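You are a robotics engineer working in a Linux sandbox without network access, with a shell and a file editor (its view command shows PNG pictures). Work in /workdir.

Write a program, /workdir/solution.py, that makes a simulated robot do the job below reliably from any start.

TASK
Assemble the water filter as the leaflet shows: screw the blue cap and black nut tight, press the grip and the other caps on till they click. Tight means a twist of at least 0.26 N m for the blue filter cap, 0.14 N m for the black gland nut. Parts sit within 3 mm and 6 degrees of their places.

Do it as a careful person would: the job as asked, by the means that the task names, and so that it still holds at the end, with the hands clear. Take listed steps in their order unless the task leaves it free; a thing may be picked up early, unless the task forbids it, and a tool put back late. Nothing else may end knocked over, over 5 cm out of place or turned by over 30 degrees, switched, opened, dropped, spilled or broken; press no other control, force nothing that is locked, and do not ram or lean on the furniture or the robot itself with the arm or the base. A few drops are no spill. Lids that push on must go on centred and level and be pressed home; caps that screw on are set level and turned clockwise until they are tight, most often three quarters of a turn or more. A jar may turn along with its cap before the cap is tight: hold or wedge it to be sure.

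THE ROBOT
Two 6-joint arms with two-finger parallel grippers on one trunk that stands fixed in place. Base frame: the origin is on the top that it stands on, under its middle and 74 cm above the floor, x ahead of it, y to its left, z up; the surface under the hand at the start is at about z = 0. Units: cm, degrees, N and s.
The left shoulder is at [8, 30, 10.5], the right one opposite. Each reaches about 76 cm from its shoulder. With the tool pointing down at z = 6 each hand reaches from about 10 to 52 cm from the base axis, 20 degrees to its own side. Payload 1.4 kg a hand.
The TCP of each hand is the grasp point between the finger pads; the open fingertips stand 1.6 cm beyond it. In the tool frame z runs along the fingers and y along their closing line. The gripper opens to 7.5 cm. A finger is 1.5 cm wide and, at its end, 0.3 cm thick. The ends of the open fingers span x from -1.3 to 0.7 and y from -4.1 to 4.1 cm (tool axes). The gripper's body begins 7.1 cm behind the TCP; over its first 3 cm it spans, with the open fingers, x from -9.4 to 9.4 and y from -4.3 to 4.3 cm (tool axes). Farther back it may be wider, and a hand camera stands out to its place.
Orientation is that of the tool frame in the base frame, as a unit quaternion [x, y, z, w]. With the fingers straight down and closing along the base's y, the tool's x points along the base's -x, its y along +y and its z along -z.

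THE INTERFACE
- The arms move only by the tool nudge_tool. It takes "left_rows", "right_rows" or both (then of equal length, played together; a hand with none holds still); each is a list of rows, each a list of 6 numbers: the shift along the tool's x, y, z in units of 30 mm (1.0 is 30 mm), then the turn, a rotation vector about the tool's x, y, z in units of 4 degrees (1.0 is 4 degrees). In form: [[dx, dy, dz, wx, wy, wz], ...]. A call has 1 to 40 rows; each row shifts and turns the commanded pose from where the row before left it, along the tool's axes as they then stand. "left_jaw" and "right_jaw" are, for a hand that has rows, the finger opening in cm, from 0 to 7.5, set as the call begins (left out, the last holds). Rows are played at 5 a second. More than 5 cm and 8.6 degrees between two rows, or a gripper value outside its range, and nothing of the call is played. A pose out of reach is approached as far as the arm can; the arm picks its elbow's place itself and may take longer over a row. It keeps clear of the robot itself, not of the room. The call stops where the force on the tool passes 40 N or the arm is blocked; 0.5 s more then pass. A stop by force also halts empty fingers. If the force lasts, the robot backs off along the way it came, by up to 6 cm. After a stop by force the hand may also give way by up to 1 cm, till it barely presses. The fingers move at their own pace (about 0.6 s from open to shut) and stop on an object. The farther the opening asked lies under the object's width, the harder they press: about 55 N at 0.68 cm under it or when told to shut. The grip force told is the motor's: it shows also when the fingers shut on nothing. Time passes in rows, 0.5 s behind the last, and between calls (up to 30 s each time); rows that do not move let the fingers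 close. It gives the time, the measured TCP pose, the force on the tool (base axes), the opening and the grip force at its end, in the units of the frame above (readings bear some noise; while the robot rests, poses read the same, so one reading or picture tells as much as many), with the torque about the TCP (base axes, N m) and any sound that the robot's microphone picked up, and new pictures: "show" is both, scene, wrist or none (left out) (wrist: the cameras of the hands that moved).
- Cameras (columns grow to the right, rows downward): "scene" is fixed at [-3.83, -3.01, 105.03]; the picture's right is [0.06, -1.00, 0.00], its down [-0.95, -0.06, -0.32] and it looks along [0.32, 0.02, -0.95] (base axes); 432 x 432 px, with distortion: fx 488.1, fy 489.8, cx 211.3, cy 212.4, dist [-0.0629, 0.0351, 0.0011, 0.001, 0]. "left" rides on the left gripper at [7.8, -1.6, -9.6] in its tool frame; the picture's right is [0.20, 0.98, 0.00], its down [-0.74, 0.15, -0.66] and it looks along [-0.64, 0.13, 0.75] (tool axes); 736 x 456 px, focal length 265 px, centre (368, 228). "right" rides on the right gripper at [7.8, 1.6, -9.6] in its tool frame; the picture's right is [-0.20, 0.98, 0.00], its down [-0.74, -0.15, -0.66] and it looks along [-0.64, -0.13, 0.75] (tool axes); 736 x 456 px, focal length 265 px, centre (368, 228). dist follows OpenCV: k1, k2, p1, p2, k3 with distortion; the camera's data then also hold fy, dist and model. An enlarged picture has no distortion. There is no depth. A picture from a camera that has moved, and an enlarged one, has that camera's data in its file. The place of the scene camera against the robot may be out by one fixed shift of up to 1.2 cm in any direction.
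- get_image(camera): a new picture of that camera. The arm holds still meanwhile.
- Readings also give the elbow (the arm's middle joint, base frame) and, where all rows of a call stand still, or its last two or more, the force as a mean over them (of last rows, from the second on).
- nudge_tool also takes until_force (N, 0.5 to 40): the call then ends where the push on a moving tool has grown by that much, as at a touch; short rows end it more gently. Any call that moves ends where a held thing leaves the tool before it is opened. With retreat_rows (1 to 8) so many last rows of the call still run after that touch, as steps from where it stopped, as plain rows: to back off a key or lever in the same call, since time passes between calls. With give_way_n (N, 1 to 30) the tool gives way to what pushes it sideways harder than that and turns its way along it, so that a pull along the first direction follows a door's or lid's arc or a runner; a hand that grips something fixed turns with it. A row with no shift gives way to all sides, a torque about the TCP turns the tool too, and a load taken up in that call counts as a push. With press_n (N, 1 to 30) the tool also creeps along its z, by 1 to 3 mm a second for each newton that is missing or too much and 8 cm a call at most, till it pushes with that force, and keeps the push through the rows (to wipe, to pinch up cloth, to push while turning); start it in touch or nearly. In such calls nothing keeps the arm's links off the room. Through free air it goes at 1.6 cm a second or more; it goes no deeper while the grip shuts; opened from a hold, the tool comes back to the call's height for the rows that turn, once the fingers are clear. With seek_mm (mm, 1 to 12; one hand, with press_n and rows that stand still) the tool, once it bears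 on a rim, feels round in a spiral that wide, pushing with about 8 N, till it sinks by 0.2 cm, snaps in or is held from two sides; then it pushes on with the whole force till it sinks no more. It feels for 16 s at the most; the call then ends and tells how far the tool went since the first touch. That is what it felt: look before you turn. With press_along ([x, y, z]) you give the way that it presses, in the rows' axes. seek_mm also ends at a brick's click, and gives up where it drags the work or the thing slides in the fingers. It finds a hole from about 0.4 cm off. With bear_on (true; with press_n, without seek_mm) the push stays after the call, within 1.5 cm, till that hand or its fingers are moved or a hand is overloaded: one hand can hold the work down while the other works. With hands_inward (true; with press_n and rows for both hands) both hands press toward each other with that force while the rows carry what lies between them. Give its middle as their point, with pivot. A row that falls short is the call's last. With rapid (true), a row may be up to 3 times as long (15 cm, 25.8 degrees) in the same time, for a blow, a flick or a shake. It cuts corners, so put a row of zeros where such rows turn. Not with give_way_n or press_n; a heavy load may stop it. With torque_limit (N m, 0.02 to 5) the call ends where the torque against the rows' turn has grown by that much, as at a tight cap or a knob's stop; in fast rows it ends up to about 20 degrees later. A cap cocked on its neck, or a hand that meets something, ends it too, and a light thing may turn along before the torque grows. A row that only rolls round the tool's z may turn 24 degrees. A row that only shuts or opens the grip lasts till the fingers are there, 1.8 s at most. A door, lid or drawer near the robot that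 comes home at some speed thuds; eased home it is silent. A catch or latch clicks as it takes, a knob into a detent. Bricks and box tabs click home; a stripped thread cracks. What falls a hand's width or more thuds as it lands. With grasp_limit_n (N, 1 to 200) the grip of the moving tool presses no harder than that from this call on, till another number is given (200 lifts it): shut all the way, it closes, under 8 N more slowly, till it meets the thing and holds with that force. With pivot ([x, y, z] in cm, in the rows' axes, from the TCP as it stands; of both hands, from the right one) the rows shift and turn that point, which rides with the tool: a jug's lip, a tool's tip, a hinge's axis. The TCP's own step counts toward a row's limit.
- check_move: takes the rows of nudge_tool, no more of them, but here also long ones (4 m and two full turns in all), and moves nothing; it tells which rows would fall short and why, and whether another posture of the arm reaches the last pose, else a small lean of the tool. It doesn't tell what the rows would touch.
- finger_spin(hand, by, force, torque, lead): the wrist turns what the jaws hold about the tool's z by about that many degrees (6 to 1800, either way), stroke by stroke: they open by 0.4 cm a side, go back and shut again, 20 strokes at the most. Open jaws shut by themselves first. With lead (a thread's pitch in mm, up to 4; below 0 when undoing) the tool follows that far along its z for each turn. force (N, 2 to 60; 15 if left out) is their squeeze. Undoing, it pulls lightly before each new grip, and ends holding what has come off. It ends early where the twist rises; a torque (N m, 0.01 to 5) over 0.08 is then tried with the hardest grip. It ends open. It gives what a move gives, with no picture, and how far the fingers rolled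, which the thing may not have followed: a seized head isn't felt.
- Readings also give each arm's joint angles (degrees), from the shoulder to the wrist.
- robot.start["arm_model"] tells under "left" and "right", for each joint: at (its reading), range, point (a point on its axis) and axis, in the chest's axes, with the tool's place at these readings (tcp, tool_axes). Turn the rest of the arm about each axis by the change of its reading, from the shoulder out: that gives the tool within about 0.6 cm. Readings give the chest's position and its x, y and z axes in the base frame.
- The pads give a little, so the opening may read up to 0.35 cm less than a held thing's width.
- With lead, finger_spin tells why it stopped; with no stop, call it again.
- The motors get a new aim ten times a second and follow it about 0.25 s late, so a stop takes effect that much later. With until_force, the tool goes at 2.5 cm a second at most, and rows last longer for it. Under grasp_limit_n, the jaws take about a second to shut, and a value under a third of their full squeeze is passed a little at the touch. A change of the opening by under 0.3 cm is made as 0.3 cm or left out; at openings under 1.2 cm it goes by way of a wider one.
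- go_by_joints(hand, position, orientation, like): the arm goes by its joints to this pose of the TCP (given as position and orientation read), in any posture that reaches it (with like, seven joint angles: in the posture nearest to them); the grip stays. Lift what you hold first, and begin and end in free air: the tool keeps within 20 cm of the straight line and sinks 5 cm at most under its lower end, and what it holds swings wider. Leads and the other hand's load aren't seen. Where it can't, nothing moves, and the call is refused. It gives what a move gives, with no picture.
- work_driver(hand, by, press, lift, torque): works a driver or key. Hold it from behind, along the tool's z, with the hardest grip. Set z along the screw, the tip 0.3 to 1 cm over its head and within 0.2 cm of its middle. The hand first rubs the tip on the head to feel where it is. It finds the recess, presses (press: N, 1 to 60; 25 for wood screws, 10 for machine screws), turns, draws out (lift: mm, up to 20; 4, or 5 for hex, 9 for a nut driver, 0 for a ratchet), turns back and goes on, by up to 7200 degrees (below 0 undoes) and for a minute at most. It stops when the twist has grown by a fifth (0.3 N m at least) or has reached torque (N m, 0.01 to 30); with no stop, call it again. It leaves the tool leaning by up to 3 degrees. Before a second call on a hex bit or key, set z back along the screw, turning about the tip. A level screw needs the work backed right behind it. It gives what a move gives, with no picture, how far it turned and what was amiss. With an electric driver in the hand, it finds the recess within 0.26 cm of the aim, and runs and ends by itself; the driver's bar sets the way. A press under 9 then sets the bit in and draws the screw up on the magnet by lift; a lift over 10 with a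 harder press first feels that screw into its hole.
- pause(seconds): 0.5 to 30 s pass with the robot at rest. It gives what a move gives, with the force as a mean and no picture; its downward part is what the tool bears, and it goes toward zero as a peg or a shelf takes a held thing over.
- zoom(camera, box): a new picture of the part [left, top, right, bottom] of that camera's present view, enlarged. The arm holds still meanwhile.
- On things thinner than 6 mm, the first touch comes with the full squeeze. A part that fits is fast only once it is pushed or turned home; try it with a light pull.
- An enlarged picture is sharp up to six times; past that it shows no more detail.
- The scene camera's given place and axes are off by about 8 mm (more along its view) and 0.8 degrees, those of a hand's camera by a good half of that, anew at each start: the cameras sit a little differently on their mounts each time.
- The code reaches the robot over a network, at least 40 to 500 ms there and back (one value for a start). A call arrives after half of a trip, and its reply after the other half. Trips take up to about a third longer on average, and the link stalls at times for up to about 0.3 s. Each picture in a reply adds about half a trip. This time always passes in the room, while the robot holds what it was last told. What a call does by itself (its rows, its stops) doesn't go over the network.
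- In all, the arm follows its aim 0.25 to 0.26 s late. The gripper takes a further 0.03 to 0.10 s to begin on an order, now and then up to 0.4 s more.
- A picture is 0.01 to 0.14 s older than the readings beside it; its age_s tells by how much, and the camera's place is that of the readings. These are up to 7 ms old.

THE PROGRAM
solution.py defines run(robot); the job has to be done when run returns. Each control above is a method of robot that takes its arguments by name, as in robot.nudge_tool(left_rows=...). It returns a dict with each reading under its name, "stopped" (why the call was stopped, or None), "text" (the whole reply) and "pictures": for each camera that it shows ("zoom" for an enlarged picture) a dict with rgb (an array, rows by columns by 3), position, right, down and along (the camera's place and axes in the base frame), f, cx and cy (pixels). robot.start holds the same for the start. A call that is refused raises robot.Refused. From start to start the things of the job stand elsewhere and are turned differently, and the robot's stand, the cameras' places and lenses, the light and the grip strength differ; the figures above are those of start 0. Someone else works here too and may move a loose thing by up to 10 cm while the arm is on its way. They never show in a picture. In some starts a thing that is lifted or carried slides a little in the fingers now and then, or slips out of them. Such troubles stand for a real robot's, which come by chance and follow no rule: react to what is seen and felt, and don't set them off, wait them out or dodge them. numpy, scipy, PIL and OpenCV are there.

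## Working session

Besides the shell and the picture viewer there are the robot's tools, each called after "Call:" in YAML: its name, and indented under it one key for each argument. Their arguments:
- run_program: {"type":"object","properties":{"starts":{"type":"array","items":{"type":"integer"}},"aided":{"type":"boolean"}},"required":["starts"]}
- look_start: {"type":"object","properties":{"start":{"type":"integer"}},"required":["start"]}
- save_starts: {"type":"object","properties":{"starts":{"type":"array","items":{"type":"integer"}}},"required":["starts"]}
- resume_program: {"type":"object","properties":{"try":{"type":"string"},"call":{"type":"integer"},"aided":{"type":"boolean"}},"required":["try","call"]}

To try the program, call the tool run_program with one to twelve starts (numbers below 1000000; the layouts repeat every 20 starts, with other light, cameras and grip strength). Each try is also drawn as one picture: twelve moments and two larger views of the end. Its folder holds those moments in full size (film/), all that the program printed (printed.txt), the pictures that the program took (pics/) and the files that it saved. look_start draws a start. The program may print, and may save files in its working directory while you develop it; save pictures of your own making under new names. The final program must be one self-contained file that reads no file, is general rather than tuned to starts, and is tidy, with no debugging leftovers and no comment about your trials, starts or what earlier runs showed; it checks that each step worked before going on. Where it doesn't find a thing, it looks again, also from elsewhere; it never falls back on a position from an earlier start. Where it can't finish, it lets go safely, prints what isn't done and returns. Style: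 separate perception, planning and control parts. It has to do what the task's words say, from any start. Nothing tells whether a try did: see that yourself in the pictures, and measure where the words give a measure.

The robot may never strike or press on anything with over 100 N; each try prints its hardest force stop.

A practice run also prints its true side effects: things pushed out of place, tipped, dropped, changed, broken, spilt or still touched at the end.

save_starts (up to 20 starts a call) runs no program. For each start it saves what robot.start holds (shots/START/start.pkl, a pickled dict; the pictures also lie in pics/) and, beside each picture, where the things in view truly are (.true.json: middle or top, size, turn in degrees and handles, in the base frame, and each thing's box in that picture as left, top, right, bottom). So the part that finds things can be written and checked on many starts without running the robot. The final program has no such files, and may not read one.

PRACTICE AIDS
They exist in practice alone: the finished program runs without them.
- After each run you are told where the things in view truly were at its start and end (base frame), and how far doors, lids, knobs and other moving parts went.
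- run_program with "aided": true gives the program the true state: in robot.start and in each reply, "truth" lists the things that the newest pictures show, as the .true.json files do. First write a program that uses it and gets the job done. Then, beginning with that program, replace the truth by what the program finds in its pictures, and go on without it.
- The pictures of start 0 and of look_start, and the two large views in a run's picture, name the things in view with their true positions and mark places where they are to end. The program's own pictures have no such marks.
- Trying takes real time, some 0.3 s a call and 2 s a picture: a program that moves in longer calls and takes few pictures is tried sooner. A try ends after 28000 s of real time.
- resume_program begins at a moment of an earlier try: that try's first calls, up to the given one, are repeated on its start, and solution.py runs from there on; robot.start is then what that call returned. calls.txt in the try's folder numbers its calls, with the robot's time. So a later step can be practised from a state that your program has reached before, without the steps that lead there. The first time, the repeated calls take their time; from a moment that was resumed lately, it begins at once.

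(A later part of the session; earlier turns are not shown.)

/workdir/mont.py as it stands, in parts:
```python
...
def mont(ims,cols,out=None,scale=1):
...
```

View /workdir/runs/033_start815/film.png

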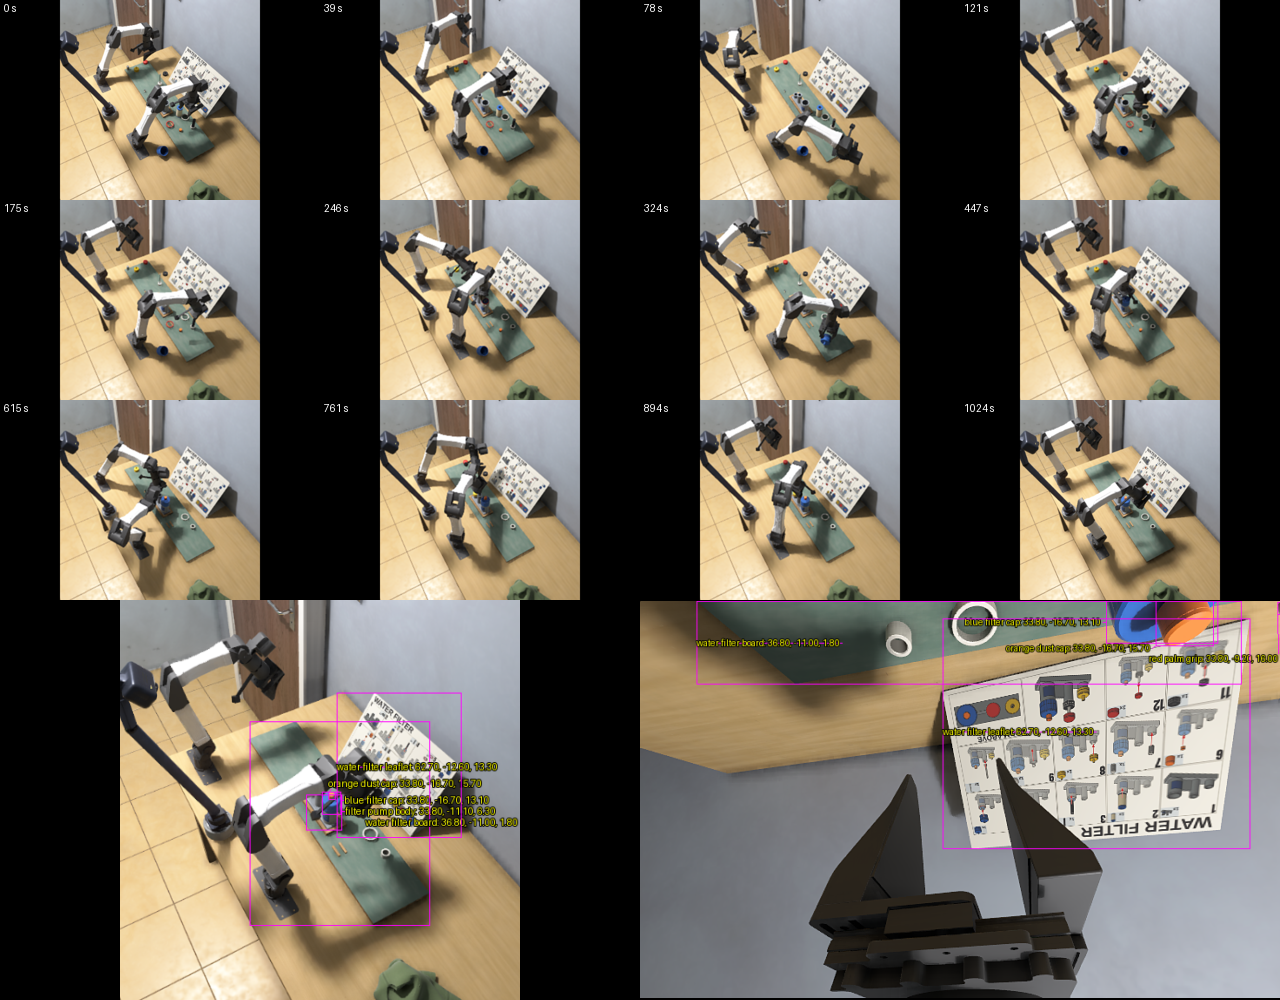

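View /workdir/runs/033_start818/film.png

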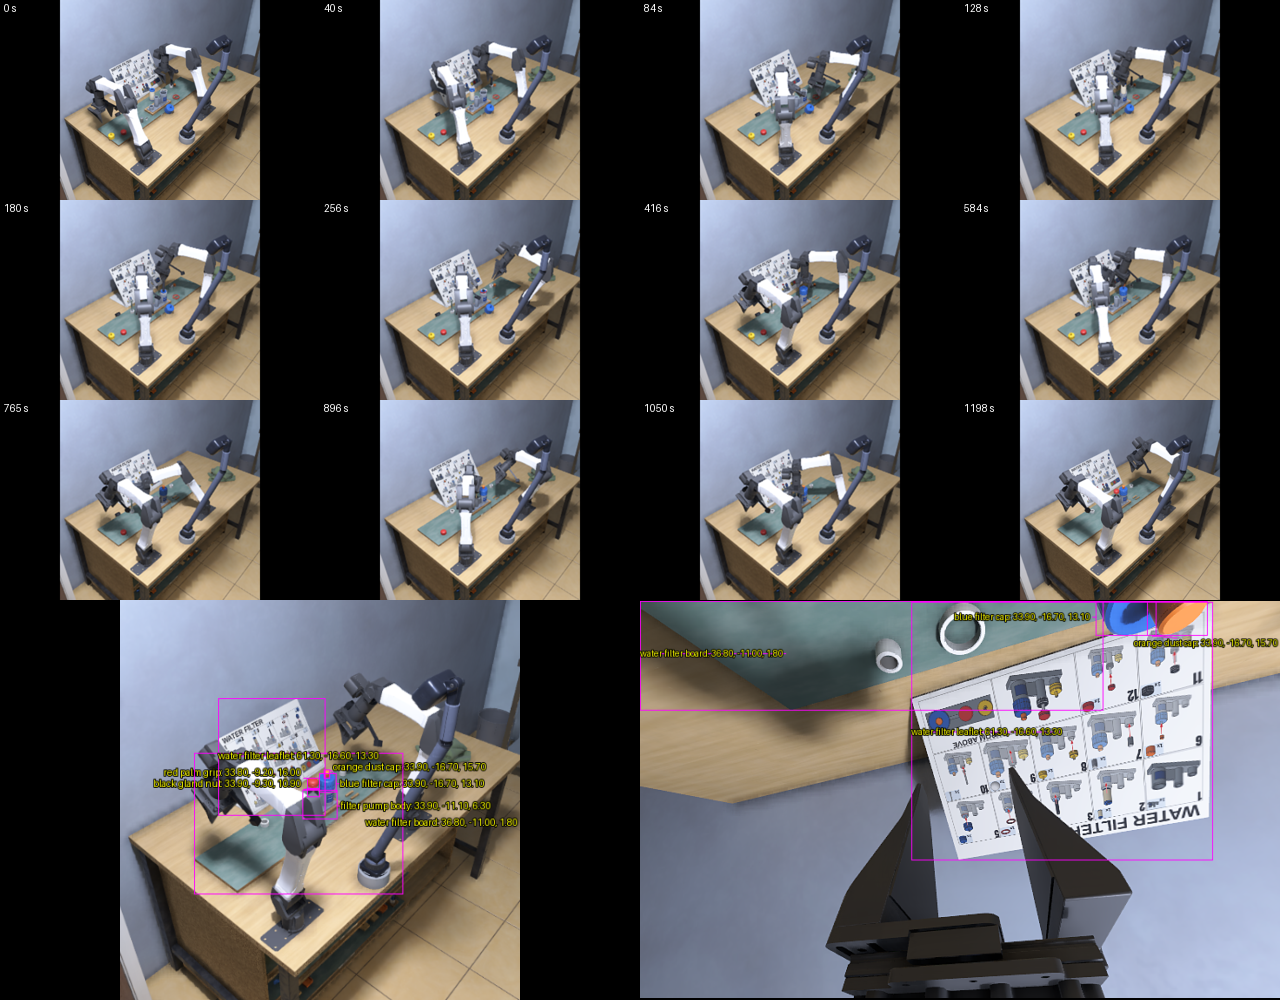

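```bash
cd /workdir; ls runs/033_start815 runs/033_start815/film; ls runs/033_start815/pics | tail -12; head -5 runs/033_start818/calls.txt | cut -c1-400; grep -n "held up" solution.py; grep -ciE "click" runs/033_start8*/calls.txt
```

```text
runs/033_start815:
calls.txt
film
film.png
pics
printed.txt
solution.py

runs/033_start815/film:
00_0s.png
01_39s.png
02_78s.png
03_121s.png
04_175s.png
05_246s.png
06_324s.png
07_447s.png
08_615s.png
09_761s.png
10_894s.png
11_1024s.png
645_zoom.json
645_zoom.png
646_zoom.json
646_zoom.png
648_zoom.json
648_zoom.png
649_zoom.json
649_zoom.png
662_zoom.json
662_zoom.png
663_zoom.json
663_zoom.png
1 1.8 s nudge_tool
2 2.2 s get_image
3 3.0 s zoom
4 4.5 s get_image
5 5.3 s zoom
1796:            raise Trouble(f"the {arm.side} arm was held up on its way: {stopped}")
runs/033_start802/calls.txt:0
runs/033_start803/calls.txt:0
runs/033_start804/calls.txt:0
runs/033_start806/calls.txt:0
runs/033_start808/calls.txt:0
runs/033_start809/calls.txt:0
runs/033_start811/calls.txt:0
runs/033_start812/calls.txt:0
runs/033_start813/calls.txt:0
runs/033_start814/calls.txt:0
runs/033_start815/calls.txt:0
runs/033_start818/calls.txt:0
```

```bash
cd /workdir && sed -n 1700,1860p solution.py; cat mont.py; ls runs/033_start815/pics | tail -24 | grep png; tail -22 runs/033_start815/calls.txt
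```

```text
        self.arms["left"].other, self.arms["right"].other = self.arms["right"], self.arms["left"]
        self.reply = robot.start
        self.clicked = False

    def call(self, name, **arguments):
        try:
            self.reply = getattr(self.robot, name)(**arguments)
        except self.robot.Refused as refusal:
            raise Trouble(f"the robot refused {name}: {refusal}") from refusal
        self.clicked |= any(word in str(self.reply.get("heard")) for word in ("snap", "click"))
        if "left_position" in self.reply:
            for arm in self.arms.values():
                arm.read(self.reply)
        return self.reply

    def play(self, arm, rows, jaw=None, **options):
        """Plays rows with one hand. Returns why the call was stopped, or None."""
        if jaw is not None:
            options[arm.side + "_jaw"] = float(np.clip(jaw, 0, 7.5))
        for k in range(0, len(rows), 40):
            stopped = self.call("nudge_tool", **{arm.side + "_rows": rows[k:k + 40]}, **options)["stopped"]
            if stopped:
                return stopped
        return None

    def follow(self, arm, postures, step=4.2, turn=7.6, bearing=False, **options):
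        """Plays a path. A hand that is bearing on something goes on from its last aim, not from where it is."""
        poses = arm.chain.forward(postures)[0]
        stopped = self.play(arm, rows_along(arm.aim if bearing else arm.reading, poses, step, turn), **options)
        arm.aim = arm.reading if stopped else poses[-1]
        return stopped

    def through(self, arm, poses, step=2.0, turn=5.0, **options):
        """Moves the hand through true poses."""
        q, leeway = arm.postures(poses)
        if leeway.min() < min(-1.0 * DEG, arm.postures(arm.T[None])[1][0] - 0.5 * DEG):
            raise Trouble(f"the {arm.side} hand can't reach along its way")
        return self.follow(arm, q, step, turn, **options)

    def straight(self, arm, goal, step=2.0, turn=5.0, **options):
        return self.through(arm, line(arm.T, goal, 1.0, 4 * DEG), step, turn, **options)

    def jaw(self, arm, opening, **options):
        self.play(arm, [STILL] * 3, opening, **options)

    def picture(self, arm, box=None):
        """A view of the hand's camera, whole or enlarged."""
        if box is None:
            picture = self.call("get_image", camera=arm.side)["pictures"][arm.side]
        else:
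            picture = self.call("zoom", camera=arm.side, box=[int(round(b)) for b in box])["pictures"]["zoom"]
        arm.note(camera_pose(picture) @ inv(arm.told_mount))
        return View(picture, arm.T @ arm.mount, arm.gains)


# =====================================================================================================================
# CONTROL: getting about
# =====================================================================================================================

class Mover:
    def __init__(self, rig, bench, eyes):
        self.rig, self.bench, self.eyes = rig, bench, eyes
        self.seeds = itertools.count()

    def other_balls(self, arm):
        return arm.other.balls(arm.other.q[None])[0] + (0, 0, 0, ARMS_APART)

    def room(self, arm, gap=None):
        return clearance(arm.balls(arm.q[None], gap), self.bench.obstacles())[0]

    def get_clear(self, arm):
        """Draws the hand straight back from whatever it is close to. A held part is lifted straight out."""
        if arm.held is None and arm.grip > 8:
            self.rig.jaw(arm, arm.gap + RELEASE_ROOM + 0.4)
        way = way_out(arm, arm.q, self.bench.obstacles())
        if len(way) > 1:
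            self.rig.follow(arm, way[1:], 1.5, 4.0)

    def travel(self, arm, q, shoo=True):
        """Takes the arm to a posture round all that is in the way, slowly where it is tight. Returns whether it found a way."""
        other, things = arm.other, self.bench.obstacles()
        way_in = way_out(arm, q, things)[::-1]
        balls = arm.balls(way_in[[0, -1]])
        if shoo and clearance(balls, [], self.other_balls(arm)).min() < 3:
            self.park(other, balls.reshape(-1, 4))
        if clearance(arm.balls(way_in), things, self.other_balls(arm)).min() < 0.05:
            return False
        self.get_clear(arm)
        path = find_path(arm, way_in[0], things, self.other_balls(arm))
        if path is None:
            return shoo and self.travel(other, PARKED[-1], False) and self.travel(arm, q, False)
        pace = np.clip(clearance(arm.balls(path), things) / 4, 0.45, 1) * (1 if arm.held is None else 0.75)
        stopped = self.rig.follow(arm, path, 4.2 * pace, 7.8 * pace)
        if len(way_in) > 1 and not stopped and np.abs(arm.q - way_in[0]).max() < 5 * DEG:
            stopped = self.rig.follow(arm, way_in[1:], 1.5, 4.0)
        if stopped or np.abs(arm.q - q).max() > 5 * DEG:
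            raise Trouble(f"the {arm.side} arm was held up on its way: {stopped}")
        return True

    def park(self, arm, keep_off=None):
        """Takes the arm up out of the way, and as far outward as it takes to keep off the other arm or these balls."""
        room = clearance(arm.balls(PARKED), [], self.other_balls(arm) if keep_off is None else keep_off)
        q = PARKED[np.minimum(room, 5).argmax()]
        return np.abs(arm.q - q).max() < 3 * DEG or self.travel(arm, q, False)

    def go(self, arm, T, jaw=None):
        """Takes the hand to a pose. The fingers get the opening `jaw` in free air, before they leave."""
        if jaw is not None and abs(min(jaw, 7.5) - arm.gap) > 0.3:
            self.get_clear(arm)
            if min(self.room(arm, gap) for gap in np.linspace(arm.gap, min(jaw, 7.5), 4)) < 0.4:
                self.park(arm)
            self.rig.jaw(arm, jaw)
        q, leeway = arm.postures(T[None])
        if leeway[0] < 0 or not self.travel(arm, q[0]):
            raise Trouble(f"the {arm.side} arm finds no way")

    def settle(self, arm, goal, point, tolerance=0.07, tries=3):
        """Moves straight to the goal, and takes up what friction leaves over at a point of the tool."""
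        for _ in range(tries):
            self.rig.straight(arm, goal, 1.0, 3.0)
            miss = twist_between(arm.T, goal, apply(arm.T, point))
            if norm(miss[:3]) < tolerance and norm(miss[3:]) < 0.8 * DEG:
                break

    def look_at(self, arm, points, distance, elevation, screens, cost=None, keep_off=None):
        """Takes the arm to where its camera sees the points well past the screens. Returns whether there is such a place."""
        target = np.mean(points, axis=0)
        q, cameras = viewpoints(arm, target, distance, elevation, 5000, next(self.seeds))
        camera = arm.T @ arm.mount
        seen = apply(inv(camera), target)
        if (distance[0] < seen[2] < distance[1] and norm(seen[:2] / seen[2] - (0, -0.35)) < 0.45
                and elevation[0] < 90 - angle(camera[:3, 3] - target, UP) / DEG < elevation[1]):
            q, cameras = np.vstack([q, arm.q]), np.vstack([cameras, camera[None]])
        eyes = cameras[:, :3, 3]
        costs = 0.25 * np.abs(q - arm.q).sum(1) - 0.5 * np.all(q == arm.q, axis=1) + (0 if cost is None else cost(eyes))
        rated = []
        for k in np.argsort(costs)[:400]:
            if len(rated) > 3 and costs[k] > min(rated)[0]:
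                break
            if clearance(arm.balls(q[k][None]), self.bench.obstacles(), keep_off)[0] > 2.0:
                sight = points - eyes[k]
                hidden = np.mean(cast(screens, eyes[k], unit(sight))[0] < np.linalg.norm(sight, axis=1) - 0.3)
                if hidden < 0.8:
                    rated.append((costs[k] + 4 * hidden, k))
        for _, k in sorted(rated)[:5]:
            if np.all(q[k] == arm.q) or self.travel(arm, q[k], keep_off is None):
                return True
        return False


# =====================================================================================================================
# CONTROL: taking the cameras round to look for the board, the leaflet and the parts
# =====================================================================================================================

class Finder:
    PLACES = np.array([(12, 12), (12, -10), (12, 38), (12, -34), (-7, 38), (-8, -34), (-7, 16), (-8, -12)], float)

    def __init__(self, rig, bench, eyes, mover):
        self.rig, self.bench, self.eyes, self.mover = rig, bench, eyes, mover
        self.arms = list(rig.arms.values())
        self.stations = []
import cv2,numpy as np,sys
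def mont(ims,cols,out=None,scale=1):
    ims=[cv2.imread(i) if isinstance(i,str) else i for i in ims]
    if scale!=1: ims=[cv2.resize(i,None,fx=scale,fy=scale,interpolation=cv2.INTER_CUBIC if scale>1 else cv2.INTER_AREA) for i in ims]
    h=max(i.shape[0] for i in ims);w=max(i.shape[1] for i in ims)
    rows=(len(ims)+cols-1)//cols
    M=np.zeros((rows*h,cols*w,3),np.uint8)
    for k,i in enumerate(ims):
        if i.ndim==2: i=np.dstack([i]*3)
        M[k//cols*h:k//cols*h+i.shape[0],k%cols*w:k%cols*w+i.shape[1]]=i
    if out: cv2.imwrite(out,M)
    return M
if __name__=='__main__':
    mont(sys.argv[4:],int(sys.argv[2]),sys.argv[1],float(sys.argv[3]))
632_left.png
634_right.png
637_zoom.png
638_zoom.png
641_zoom.png
642_zoom.png
645_zoom.png
646_zoom.png
648_zoom.png
649_zoom.png
662_zoom.png
663_zoom.png
590 998.2 s zoom
591 999.2 s zoom
592 1002.2 s nudge_tool
593 1002.3 s zoom
594 1003.4 s zoom
595 1005.4 s nudge_tool
596 1006.3 s nudge_tool
597 1007.2 s nudge_tool
598 1008.0 s nudge_tool
599 1008.9 s nudge_tool
600 1009.7 s nudge_tool
601 1010.6 s nudge_tool
602 1011.4 s nudge_tool
603 1012.3 s nudge_tool
604 1013.1 s nudge_tool
605 1014.6 s nudge_tool
606 1015.6 s nudge_tool
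607 1015.8 s zoom
608 1016.9 s zoom
609 1019.0 s nudge_tool
610 1022.0 s nudge_tool
611 1024.1 s nudge_tool
```

```bash
cd /workdir && python - <<'E'
import glob, os
from PIL import Image, ImageDraw
ims=[]
for d in sorted(glob.glob('runs/033_start*')):
    fs=sorted(glob.glob(d+'/pics/*_zoom.png'), key=lambda f:int(os.path.basename(f).split('_')[0]))
    for f in fs[-2:]:
        im=Image.open(f).convert('RGB'); im.thumbnail((300,300)); c=Image.new('RGB',(300,300)); c.paste(im,(0,0))
        ImageDraw.Draw(c).text((3,3),d[-3:]+' '+os.path.basename(f),fill=(255,255,0)); ims.append(c)
W=6; M=Image.new('RGB',(300*W,300*((len(ims)+W-1)//W)))
for i,c in enumerate(ims): M.paste(c,(300*(i%W),300*(i//W)))
M.save('m_033_last.png'); print(M.size)
E
```

```text
(1800, 1200)
```

View /workdir/m_033_last.png

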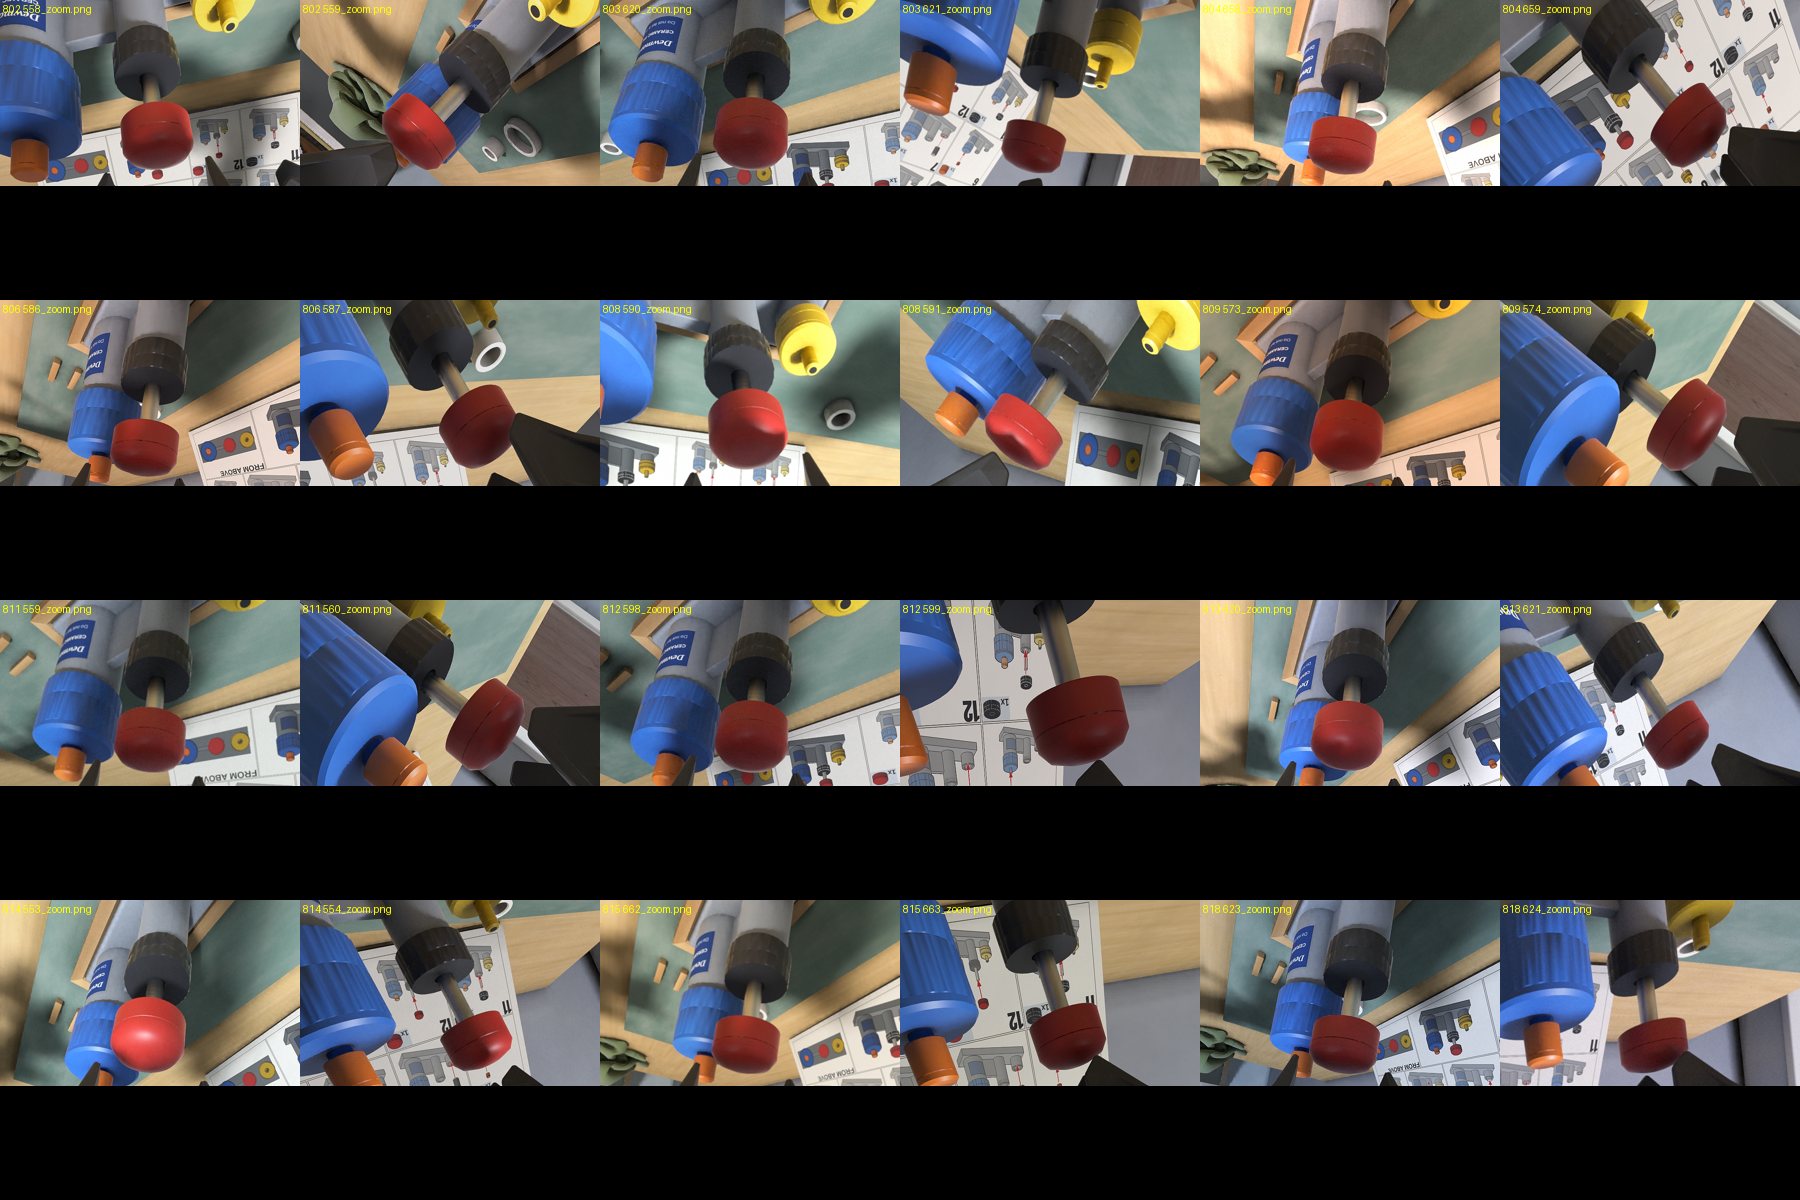

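```bash
cd /workdir && python mont.py m_815.png 2 1 runs/033_start815/pics/632_left.png runs/033_start815/pics/634_right.png; sed -n 120,230p runs/033_start818/calls.txt | tr '\n' ';' ; echo; ls runs/033_start818/pics | grep png | sort -n | sed -n 50,110p | tr '\n' ' '
```

```text
120 233.1 s zoom;121 235.1 s zoom;122 237.8 s nudge_tool;123 239.0 s nudge_tool;124 239.5 s zoom;125 241.0 s zoom;126 244.3 s nudge_tool;127 245.8 s nudge_tool;128 246.4 s zoom;129 248.4 s zoom;130 256.3 s nudge_tool;131 256.8 s get_image;132 258.0 s zoom;133 262.8 s nudge_tool;134 264.9 s nudge_tool;135 265.4 s get_image;136 266.6 s zoom;137 271.7 s nudge_tool;138 276.4 s nudge_tool;139 276.9 s get_image;140 278.2 s zoom;141 284.7 s nudge_tool;142 286.8 s nudge_tool;143 291.0 s nudge_tool;144 295.2 s nudge_tool;145 295.7 s get_image;146 298.3 s nudge_tool;147 299.6 s nudge_tool;148 300.7 s nudge_tool;149 302.0 s nudge_tool;150 303.2 s nudge_tool;151 304.4 s nudge_tool;152 305.7 s nudge_tool;153 307.0 s nudge_tool;154 308.2 s nudge_tool;155 310.1 s nudge_tool;156 310.7 s zoom;157 315.1 s nudge_tool;158 320.4 s nudge_tool;159 320.9 s get_image;160 322.1 s zoom;161 327.3 s nudge_tool;162 328.6 s nudge_tool;163 329.8 s nudge_tool;164 332.3 s nudge_tool;165 334.4 s nudge_tool;166 334.9 s zoom;167 345.8 s nudge_tool;168 346.3 s get_image;169 350.9 s nudge_tool;170 351.4 s get_image;171 354.1 s nudge_tool;172 355.4 s nudge_tool;173 356.0 s zoom;174 357.4 s zoom;175 360.5 s nudge_tool;176 361.7 s nudge_tool;177 362.2 s zoom;178 363.9 s zoom;179 366.9 s nudge_tool;180 368.1 s nudge_tool;181 368.6 s zoom;182 370.3 s zoom;183 373.8 s nudge_tool;184 374.4 s zoom;185 375.9 s zoom;186 378.9 s nudge_tool;187 380.1 s nudge_tool;188 382.0 s nudge_tool;189 383.4 s nudge_tool;190 383.9 s zoom;191 385.3 s zoom;192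 391.6 s nudge_tool;193 392.9 s nudge_tool;194 394.6 s nudge_tool;195 400.1 s nudge_tool;196 401.4 s nudge_tool;197 402.0 s get_image;198 404.6 s nudge_tool;199 405.8 s nudge_tool;200 408.2 s nudge_tool;201 415.7 s nudge_tool;202 416.9 s nudge_tool;203 418.8 s nudge_tool;204 419.2 s get_image;205 426.1 s nudge_tool;206 427.3 s nudge_tool;207 429.1 s nudge_tool;208 436.6 s nudge_tool;209 437.9 s nudge_tool;210 439.8 s nudge_tool;211 445.6 s nudge_tool;212 446.9 s nudge_tool;213 448.7 s nudge_tool;214 456.2 s nudge_tool;215 457.4 s nudge_tool;216 459.0 s nudge_tool;217 464.9 s nudge_tool;218 466.1 s nudge_tool;219 467.9 s nudge_tool;220 475.4 s nudge_tool;221 476.6 s nudge_tool;222 478.4 s nudge_tool;223 484.2 s nudge_tool;224 485.5 s nudge_tool;225 487.4 s nudge_tool;226 494.9 s nudge_tool;227 496.1 s nudge_tool;228 498.0 s nudge_tool;229 503.9 s nudge_tool;230 505.1 s nudge_tool;
111_zoom.png 112_zoom.png 116_zoom.png 117_zoom.png 119_zoom.png 120_zoom.png 126_zoom.png 127_zoom.png 130_right.png 131_zoom.png 137_zoom.png 139_right.png 140_left.png 143_zoom.png 144_zoom.png 148_zoom.png 149_zoom.png 152_zoom.png 153_zoom.png 157_zoom.png 158_zoom.png 161_right.png 162_zoom.png 165_left.png 166_zoom.png 170_right.png 171_zoom.png 177_right.png 189_zoom.png 193_right.png 194_zoom.png 200_zoom.png 203_right.png 205_left.png 208_zoom.png 209_zoom.png 212_zoom.png 213_zoom.png 217_zoom.png 218_zoom.png 220_zoom.png 221_zoom.png 226_zoom.png 227_zoom.png 234_right.png 242_right.png 290_zoom.png 295_right.png 296_zoom.png 301_zoom.png 303_right.png 305_left.png 308_zoom.png 310_zoom.png 313_zoom.png 314_zoom.png 317_zoom.png 318_zoom.png 320_zoom.png 321_zoom.png 330_zoom.png 
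```

View /workdir/m_815.png

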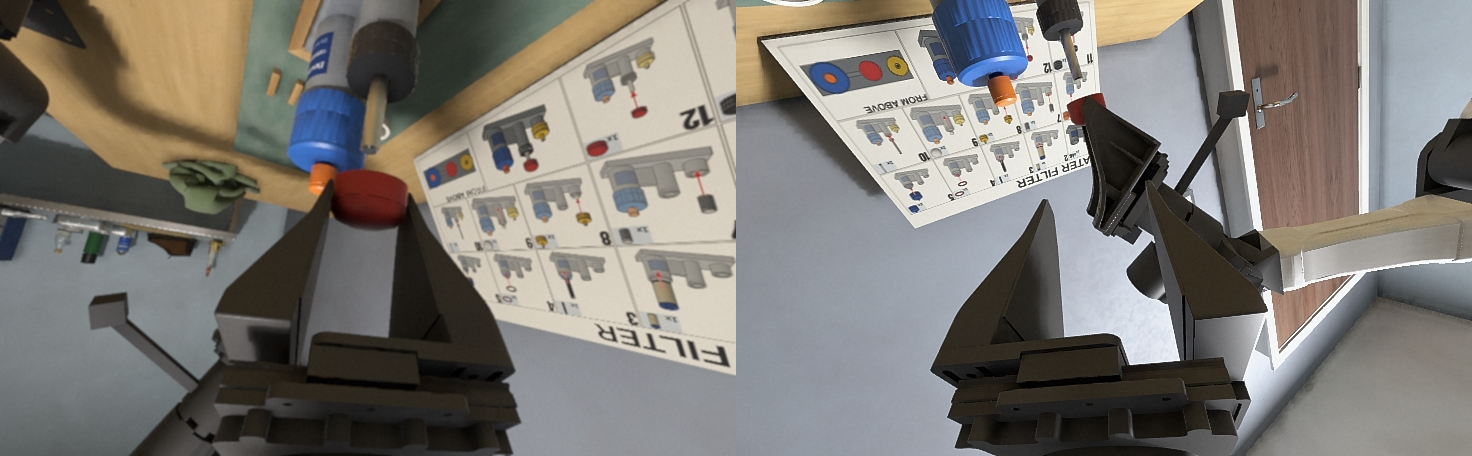

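```bash
cd /workdir && python - <<'E'
import glob, os, cv2, numpy as np
from mont import mont
def lab(f):
    im=cv2.imread(f); im=cv2.resize(im,(440,273),interpolation=cv2.INTER_AREA)
    cv2.putText(im,os.path.basename(f),(4,16),0,0.55,(0,255,255),1); return im
def num(f): return int(os.path.basename(f).split('_')[0])
fs=sorted(glob.glob('runs/033_start815/pics/*.png'),key=num)
ys=[]
for f in fs:
    h=cv2.cvtColor(cv2.imread(f),cv2.COLOR_BGR2HSV)
    m=((h[...,0]>20)&(h[...,0]<32)&(h[...,1]>150)&(h[...,2]>90)).sum()
    if m>700: ys.append(f)
print([os.path.basename(f) for f in ys])
mont([lab(f) for f in ys[-12:]],4,'m_815y.png')
fs=[f for f in sorted(glob.glob('runs/033_start818/pics/*.png'),key=num) if 152<=num(f)<=213]
mont([lab(f) for f in fs[:20]],4,'m_818g.png')
E
```

```text
['000_left.png', '010_right.png', '028_left.png', '029_zoom.png', '038_left.png', '040_zoom.png', '072_left.png', '080_right.png', '081_zoom.png', '087_zoom.png', '092_left.png', '133_right.png', '139_zoom.png', '140_zoom.png', '143_zoom.png', '144_zoom.png', '146_zoom.png', '147_zoom.png', '149_zoom.png', '150_zoom.png', '170_right.png', '206_left.png', '211_left.png', '351_zoom.png', '355_zoom.png', '358_zoom.png', '373_left.png', '374_zoom.png', '379_zoom.png', '384_right.png', '409_left.png', '410_zoom.png', '412_zoom.png', '417_zoom.png', '421_left.png', '423_right.png', '425_zoom.png', '426_zoom.png', '429_zoom.png', '430_zoom.png', '433_zoom.png', '434_zoom.png', '437_zoom.png', '438_zoom.png', '440_zoom.png', '441_zoom.png', '448_zoom.png', '449_zoom.png', '455_right.png', '461_right.png', '468_left.png', '484_right.png', '486_left.png', '489_zoom.png', '493_zoom.png', '497_zoom.png', '500_zoom.png', '503_zoom.png', '510_zoom.png', '514_left.png', '528_right.png', '531_zoom.png', '532_zoom.png',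 '535_zoom.png', '536_zoom.png', '540_zoom.png', '541_zoom.png', '544_zoom.png', '545_zoom.png', '547_zoom.png', '548_zoom.png', '551_zoom.png', '552_zoom.png', '557_zoom.png', '558_zoom.png', '570_right.png', '619_zoom.png', '637_zoom.png', '641_zoom.png', '645_zoom.png', '648_zoom.png', '662_zoom.png']
```

View /workdir/m_815y.png

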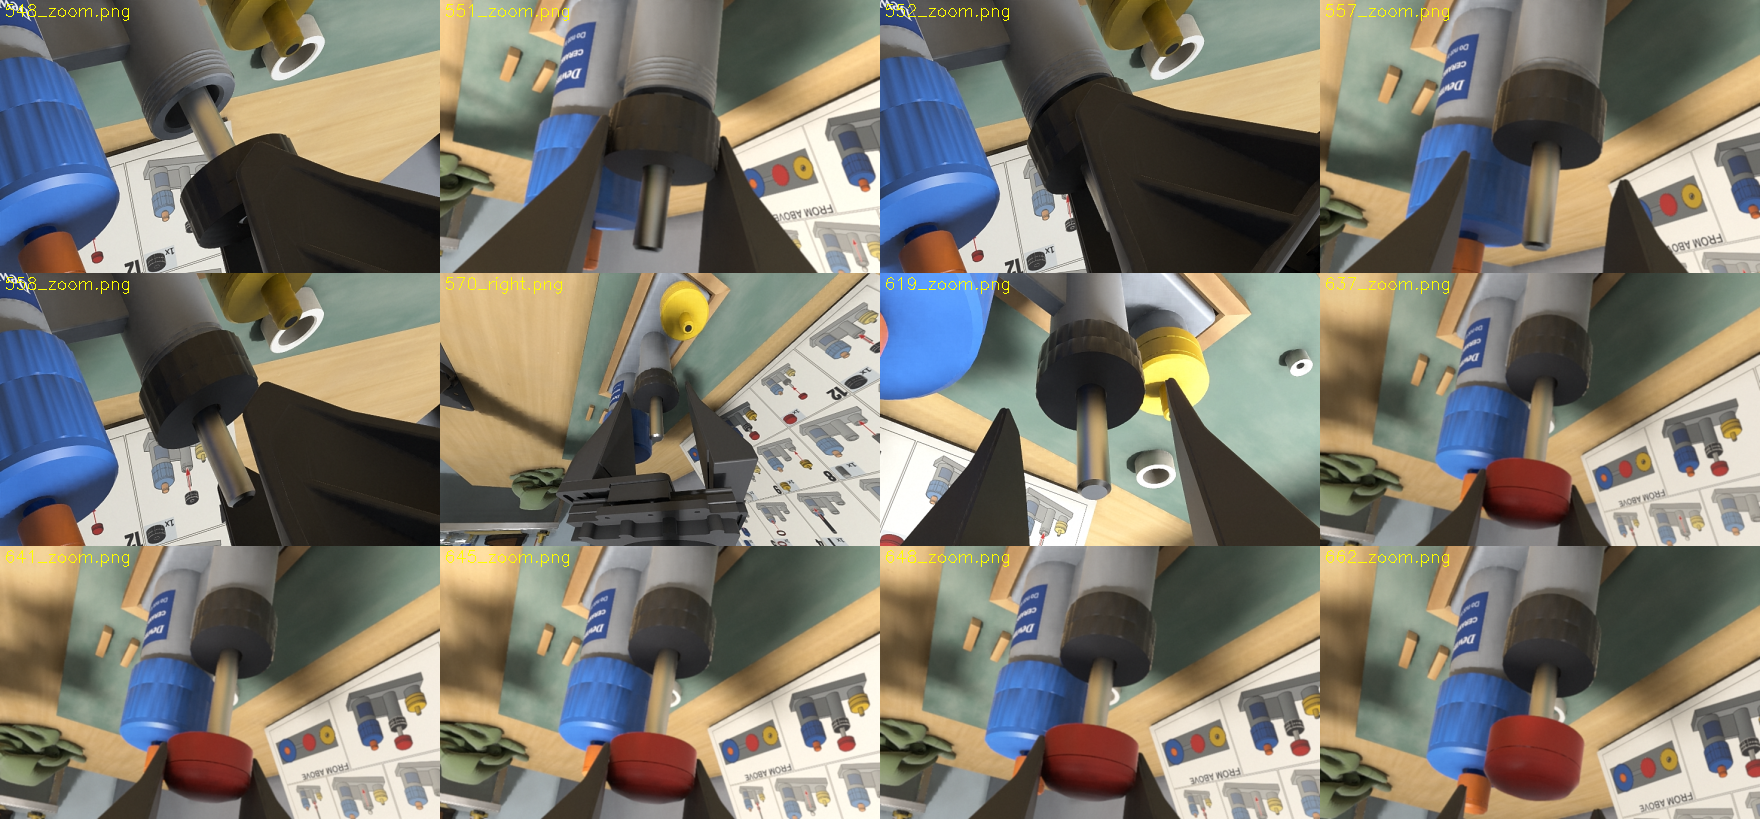

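View /workdir/m_818g.png

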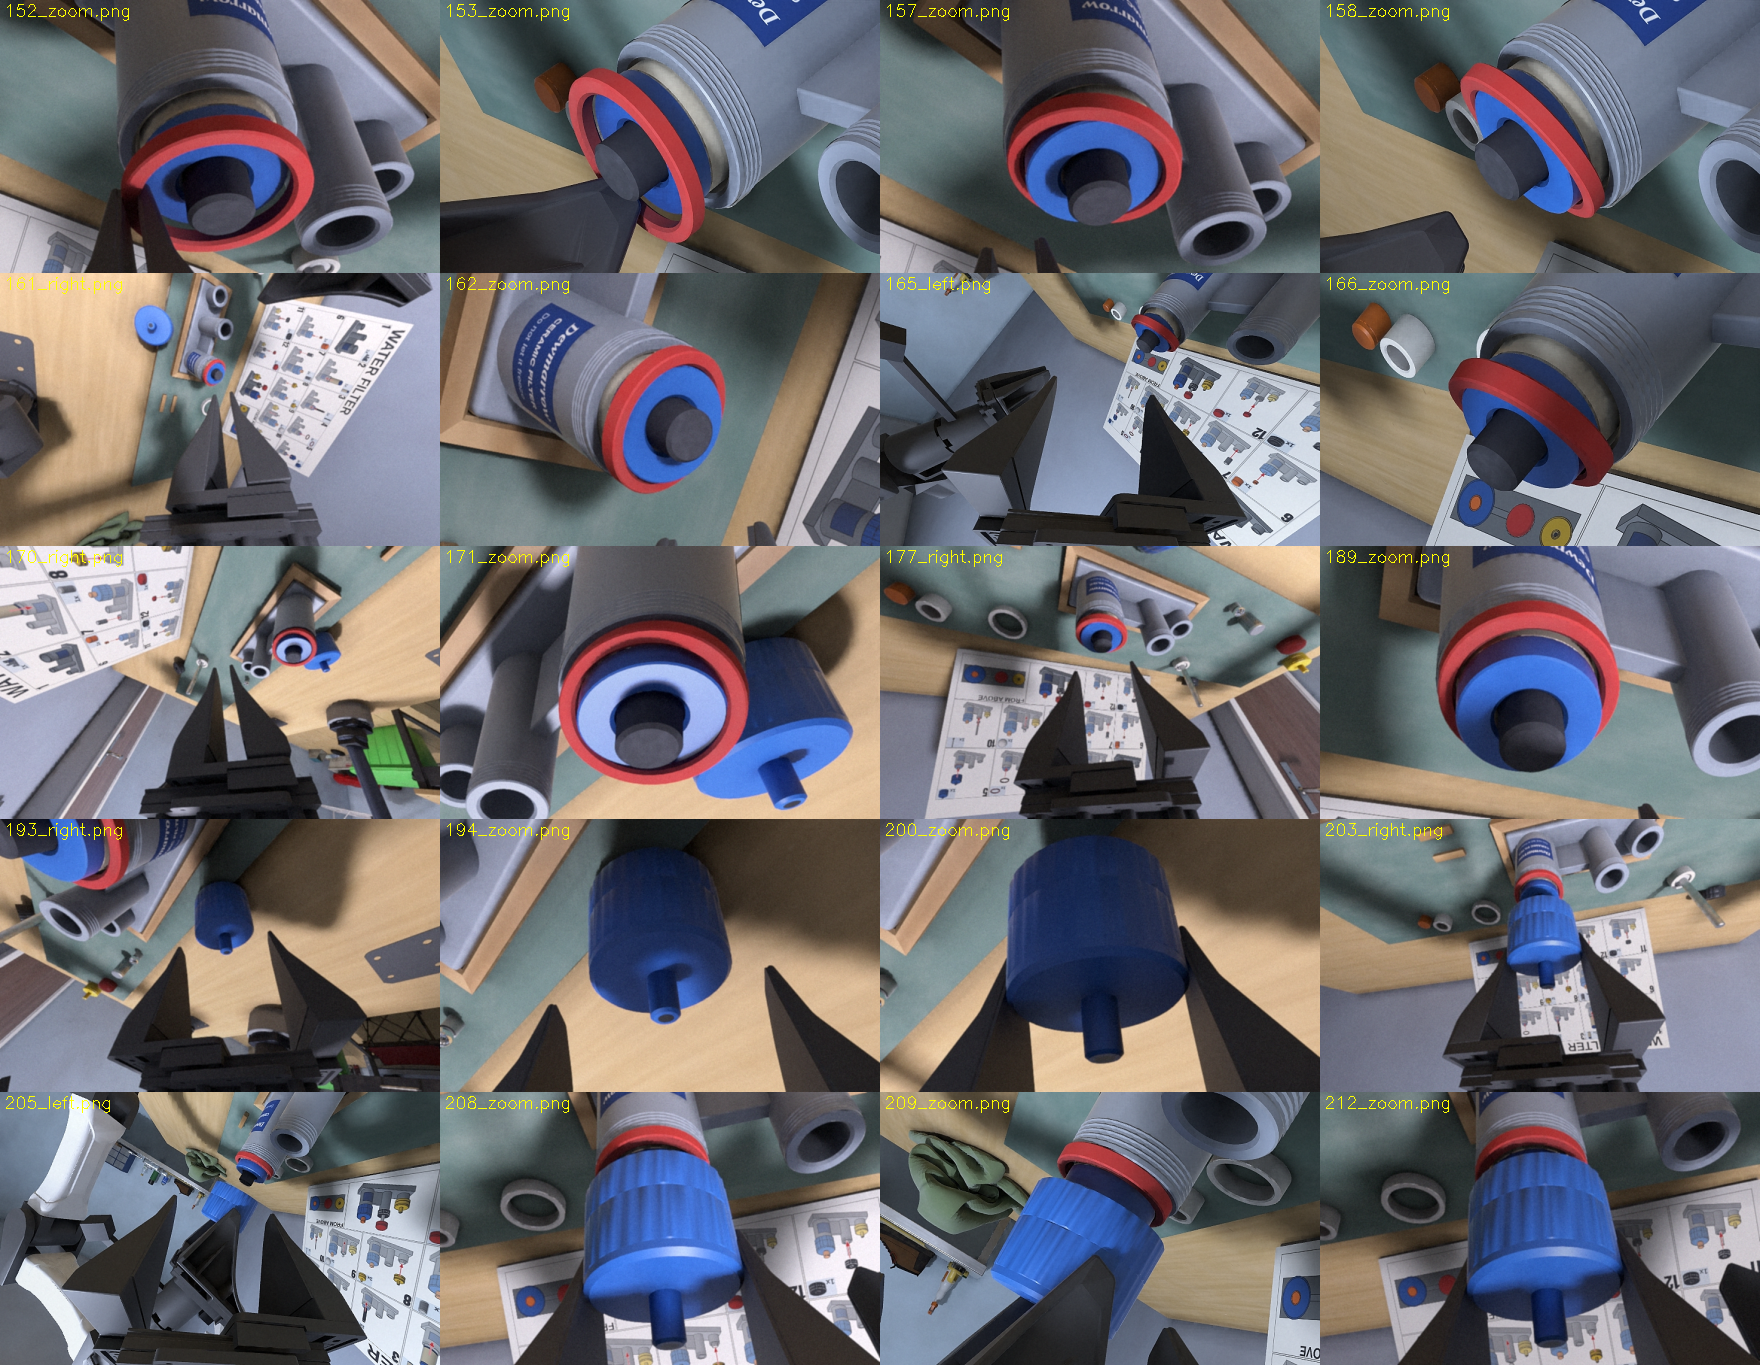

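```bash
cd /workdir && cmp solution.py bak/final_033.py && cat > solution.py <<'E'
def run(robot):
    print(robot.start["text"])
    robot.get_image(camera="scene")
    robot.get_image(camera="left")
    robot.get_image(camera="right")
    print(robot.pause(seconds=0.5)["text"])
E
grep -n "PARKED" bak/final_033.py | head -4
```

```text
1312:PARKED = np.radians([(outward, -15, 95, 65, 90, 0) for outward in (0, -30, -55)])
1487:    room, neighbour = np.full(len(ways), 9.0), arm.other.balls(PARKED[-1:])[0, :UPPER_ARM] + (0, 0, 0, ARMS_APART)
1790:            return shoo and self.travel(other, PARKED[-1], False) and self.travel(arm, q, False)
1801:        room = clearance(arm.balls(PARKED), [], self.other_balls(arm) if keep_off is None else keep_off)
```

Call:
resume_program:
  try: "033_start818"
  call: 142

```text
start 818: the program ran to its end; ended at 291 s after 4 calls; force stops 0; side effects: none; picture: runs/034_start818/film.png
truly, at the start (base frame, cm): cream ceramic cartridge middle [42.7, -14.4, 6.1], turned -8.0 degrees; black carbon core middle [42.8, -37.0, 6.4], turned -90.0 degrees; red gasket middle [30.8, -28.0, 2.6], turned -90.0 degrees; mesh strainer middle [30.6, 8.7, 3.4], turned 97.0 degrees; pump piston middle [42.8, 6.0, 7.1], turned -90.0 degrees; blue filter cap middle [24.3, -12.7, 4.0], turned 33.0 degrees; orange dust cap middle [41.8, -40.1, 2.5], turned 92.0 degrees; yellow inlet cap middle [34.5, 31.6, 3.6], turned -29.0 degrees; black gland nut middle [48.5, 14.4, 1.8], turned -50.0 degrees; red palm grip middle [31.8, 24.0, 2.7], turned -17.0 degrees; filter pump body middle [33.8, -11.0, 6.3], turned -90.0 degrees; water filter board middle [36.8, -11.0, 1.8], turned -90.0 degrees; water filter leaflet middle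 [61.3, -16.6, 13.3], turned -87.0 degrees
truly, at the end (base frame, cm): cream ceramic cartridge middle [33.7, -16.6, 7.9], turned 21.0 degrees; black carbon core middle [33.6, -16.6, 8.8], turned -50.0 degrees; red gasket middle [33.7, -16.6, 11.9], turned -95.0 degrees; mesh strainer middle [30.6, 8.7, 3.4], turned 97.0 degrees; steel valve ball middle [29.8, 5.0, 3.1], turned -90.0 degrees; pump piston middle [42.8, 6.0, 7.1], turned -90.0 degrees; blue filter cap middle [24.3, -12.7, 4.0], turned 33.0 degrees; orange dust cap middle [41.8, -40.1, 2.5], turned 92.0 degrees; yellow inlet cap middle [34.5, 31.6, 3.6], turned -29.0 degrees; black gland nut middle [48.5, 14.4, 1.8], turned -50.0 degrees; red palm grip middle [31.8, 24.0, 2.7], turned -18.0 degrees; filter pump body middle [33.8, -11.0, 6.3], turned -90.0 degrees; water filter board middle [36.8, -11.0, 1.8], turned -90.0 degrees; water filter leaflet middle [61.3, -16.6, 13.3], turned -87.0 degrees
time: 286.8
left_position: [43.64, -10.43, 21.99]
left_orientation: [-0.336, 0.774, -0.418, -0.336]
left_force: [2.2, -0.5, 1.3]
left_mean force: [2.31, -0.56, 0.82]
left_torque: [0.05, 0.0, 0.03]
left_finger_gap: 7.51
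left_finger_force: 0.0
left_joint angles: [29.4, 50.6, 0.0, 42.1, 59.9, 28.5, 92.8]
left_elbow: [25.5, 19.0, 27.3]
right_position: [41.06, -16.68, 21.88]
right_orientation: [0.887, -0.421, 0.008, -0.192]
right_force: [0.0, 0.2, 0.3]
right_mean force: [-0.14, 0.16, 0.96]
right_torque: [0.01, -0.02, -0.03]
right_finger_gap: 4.52
right_finger_force: 0.0
right_joint angles: [20.7, 7.4, 0.0, 77.1, 78.7, 75.5, -106.4]
right_elbow: [10.97, -28.11, 36.71]
right joints allow a turn about the tool's z of: [230.0, -10.0]
chest position: [0.0, 0.0, 10.51]
chest axes: [[1.0, 0.0, 0.0], [0.0, 1.0, 0.0], [0.0, 0.0, 1.0]]
time: 290.6
left_position: [43.63, -10.43, 21.98]
left_orientation: [-0.336, 0.774, -0.418, -0.337]
left_force: [1.4, -1.0, 0.4]
left_mean force: [1.61, -0.28, 0.86]
left_torque: [0.04, 0.0, -0.02]
left_finger_gap: 7.51
left_finger_force: 0.1
left_joint angles: [29.4, 50.6, 0.0, 42.1, 59.9, 28.5, 92.9]
left_elbow: [25.5, 19.0, 27.3]
right_position: [41.06, -16.68, 21.86]
right_orientation: [0.887, -0.421, 0.007, -0.192]
right_force: [-1.2, -0.7, -0.3]
right_mean force: [-0.05, -0.22, 0.51]
right_torque: [-0.01, 0.01, -0.05]
right_finger_gap: 4.52
right_finger_force: 0.0
right_joint angles: [20.7, 7.4, 0.0, 77.1, 78.7, 75.5, -106.4]
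right_elbow: [10.97, -28.11, 36.71]
chest position: [0.0, 0.0, 10.51]
chest axes: [[1.0, 0.0, 0.0], [0.0, 1.0, 0.0], [0.0, 0.0, 1.0]]
```

```bash
cd /workdir && cp solution.py probe.py && cp bak/final_033.py solution.py && ls runs/034_start818 runs/034_start818/pics runs/034_start818/film; cat runs/034_start818/calls.txt | tail -16
```

```text
runs/034_start818:
calls.txt
film
film.png
pics
printed.txt
solution.py

runs/034_start818/film:
00_0s.png
01_17s.png
02_40s.png
03_64s.png
04_84s.png
05_107s.png
06_135s.png
07_161s.png
08_192s.png
09_228s.png
10_272s.png
11_291s.png

runs/034_start818/pics:
176_scene.json
176_scene.png
177_left.json
177_left.png
178_right.json
178_right.png
131 256.8 s get_image
132 258.0 s zoom
133 262.8 s nudge_tool
134 264.9 s nudge_tool
135 265.4 s get_image
136 266.6 s zoom
137 271.7 s nudge_tool
138 276.4 s nudge_tool
139 276.9 s get_image
140 278.2 s zoom
141 284.7 s nudge_tool
142 286.8 s nudge_tool
143 287.2 s get_image
144 288.0 s get_image
145 288.8 s get_image
146 290.6 s pause
```

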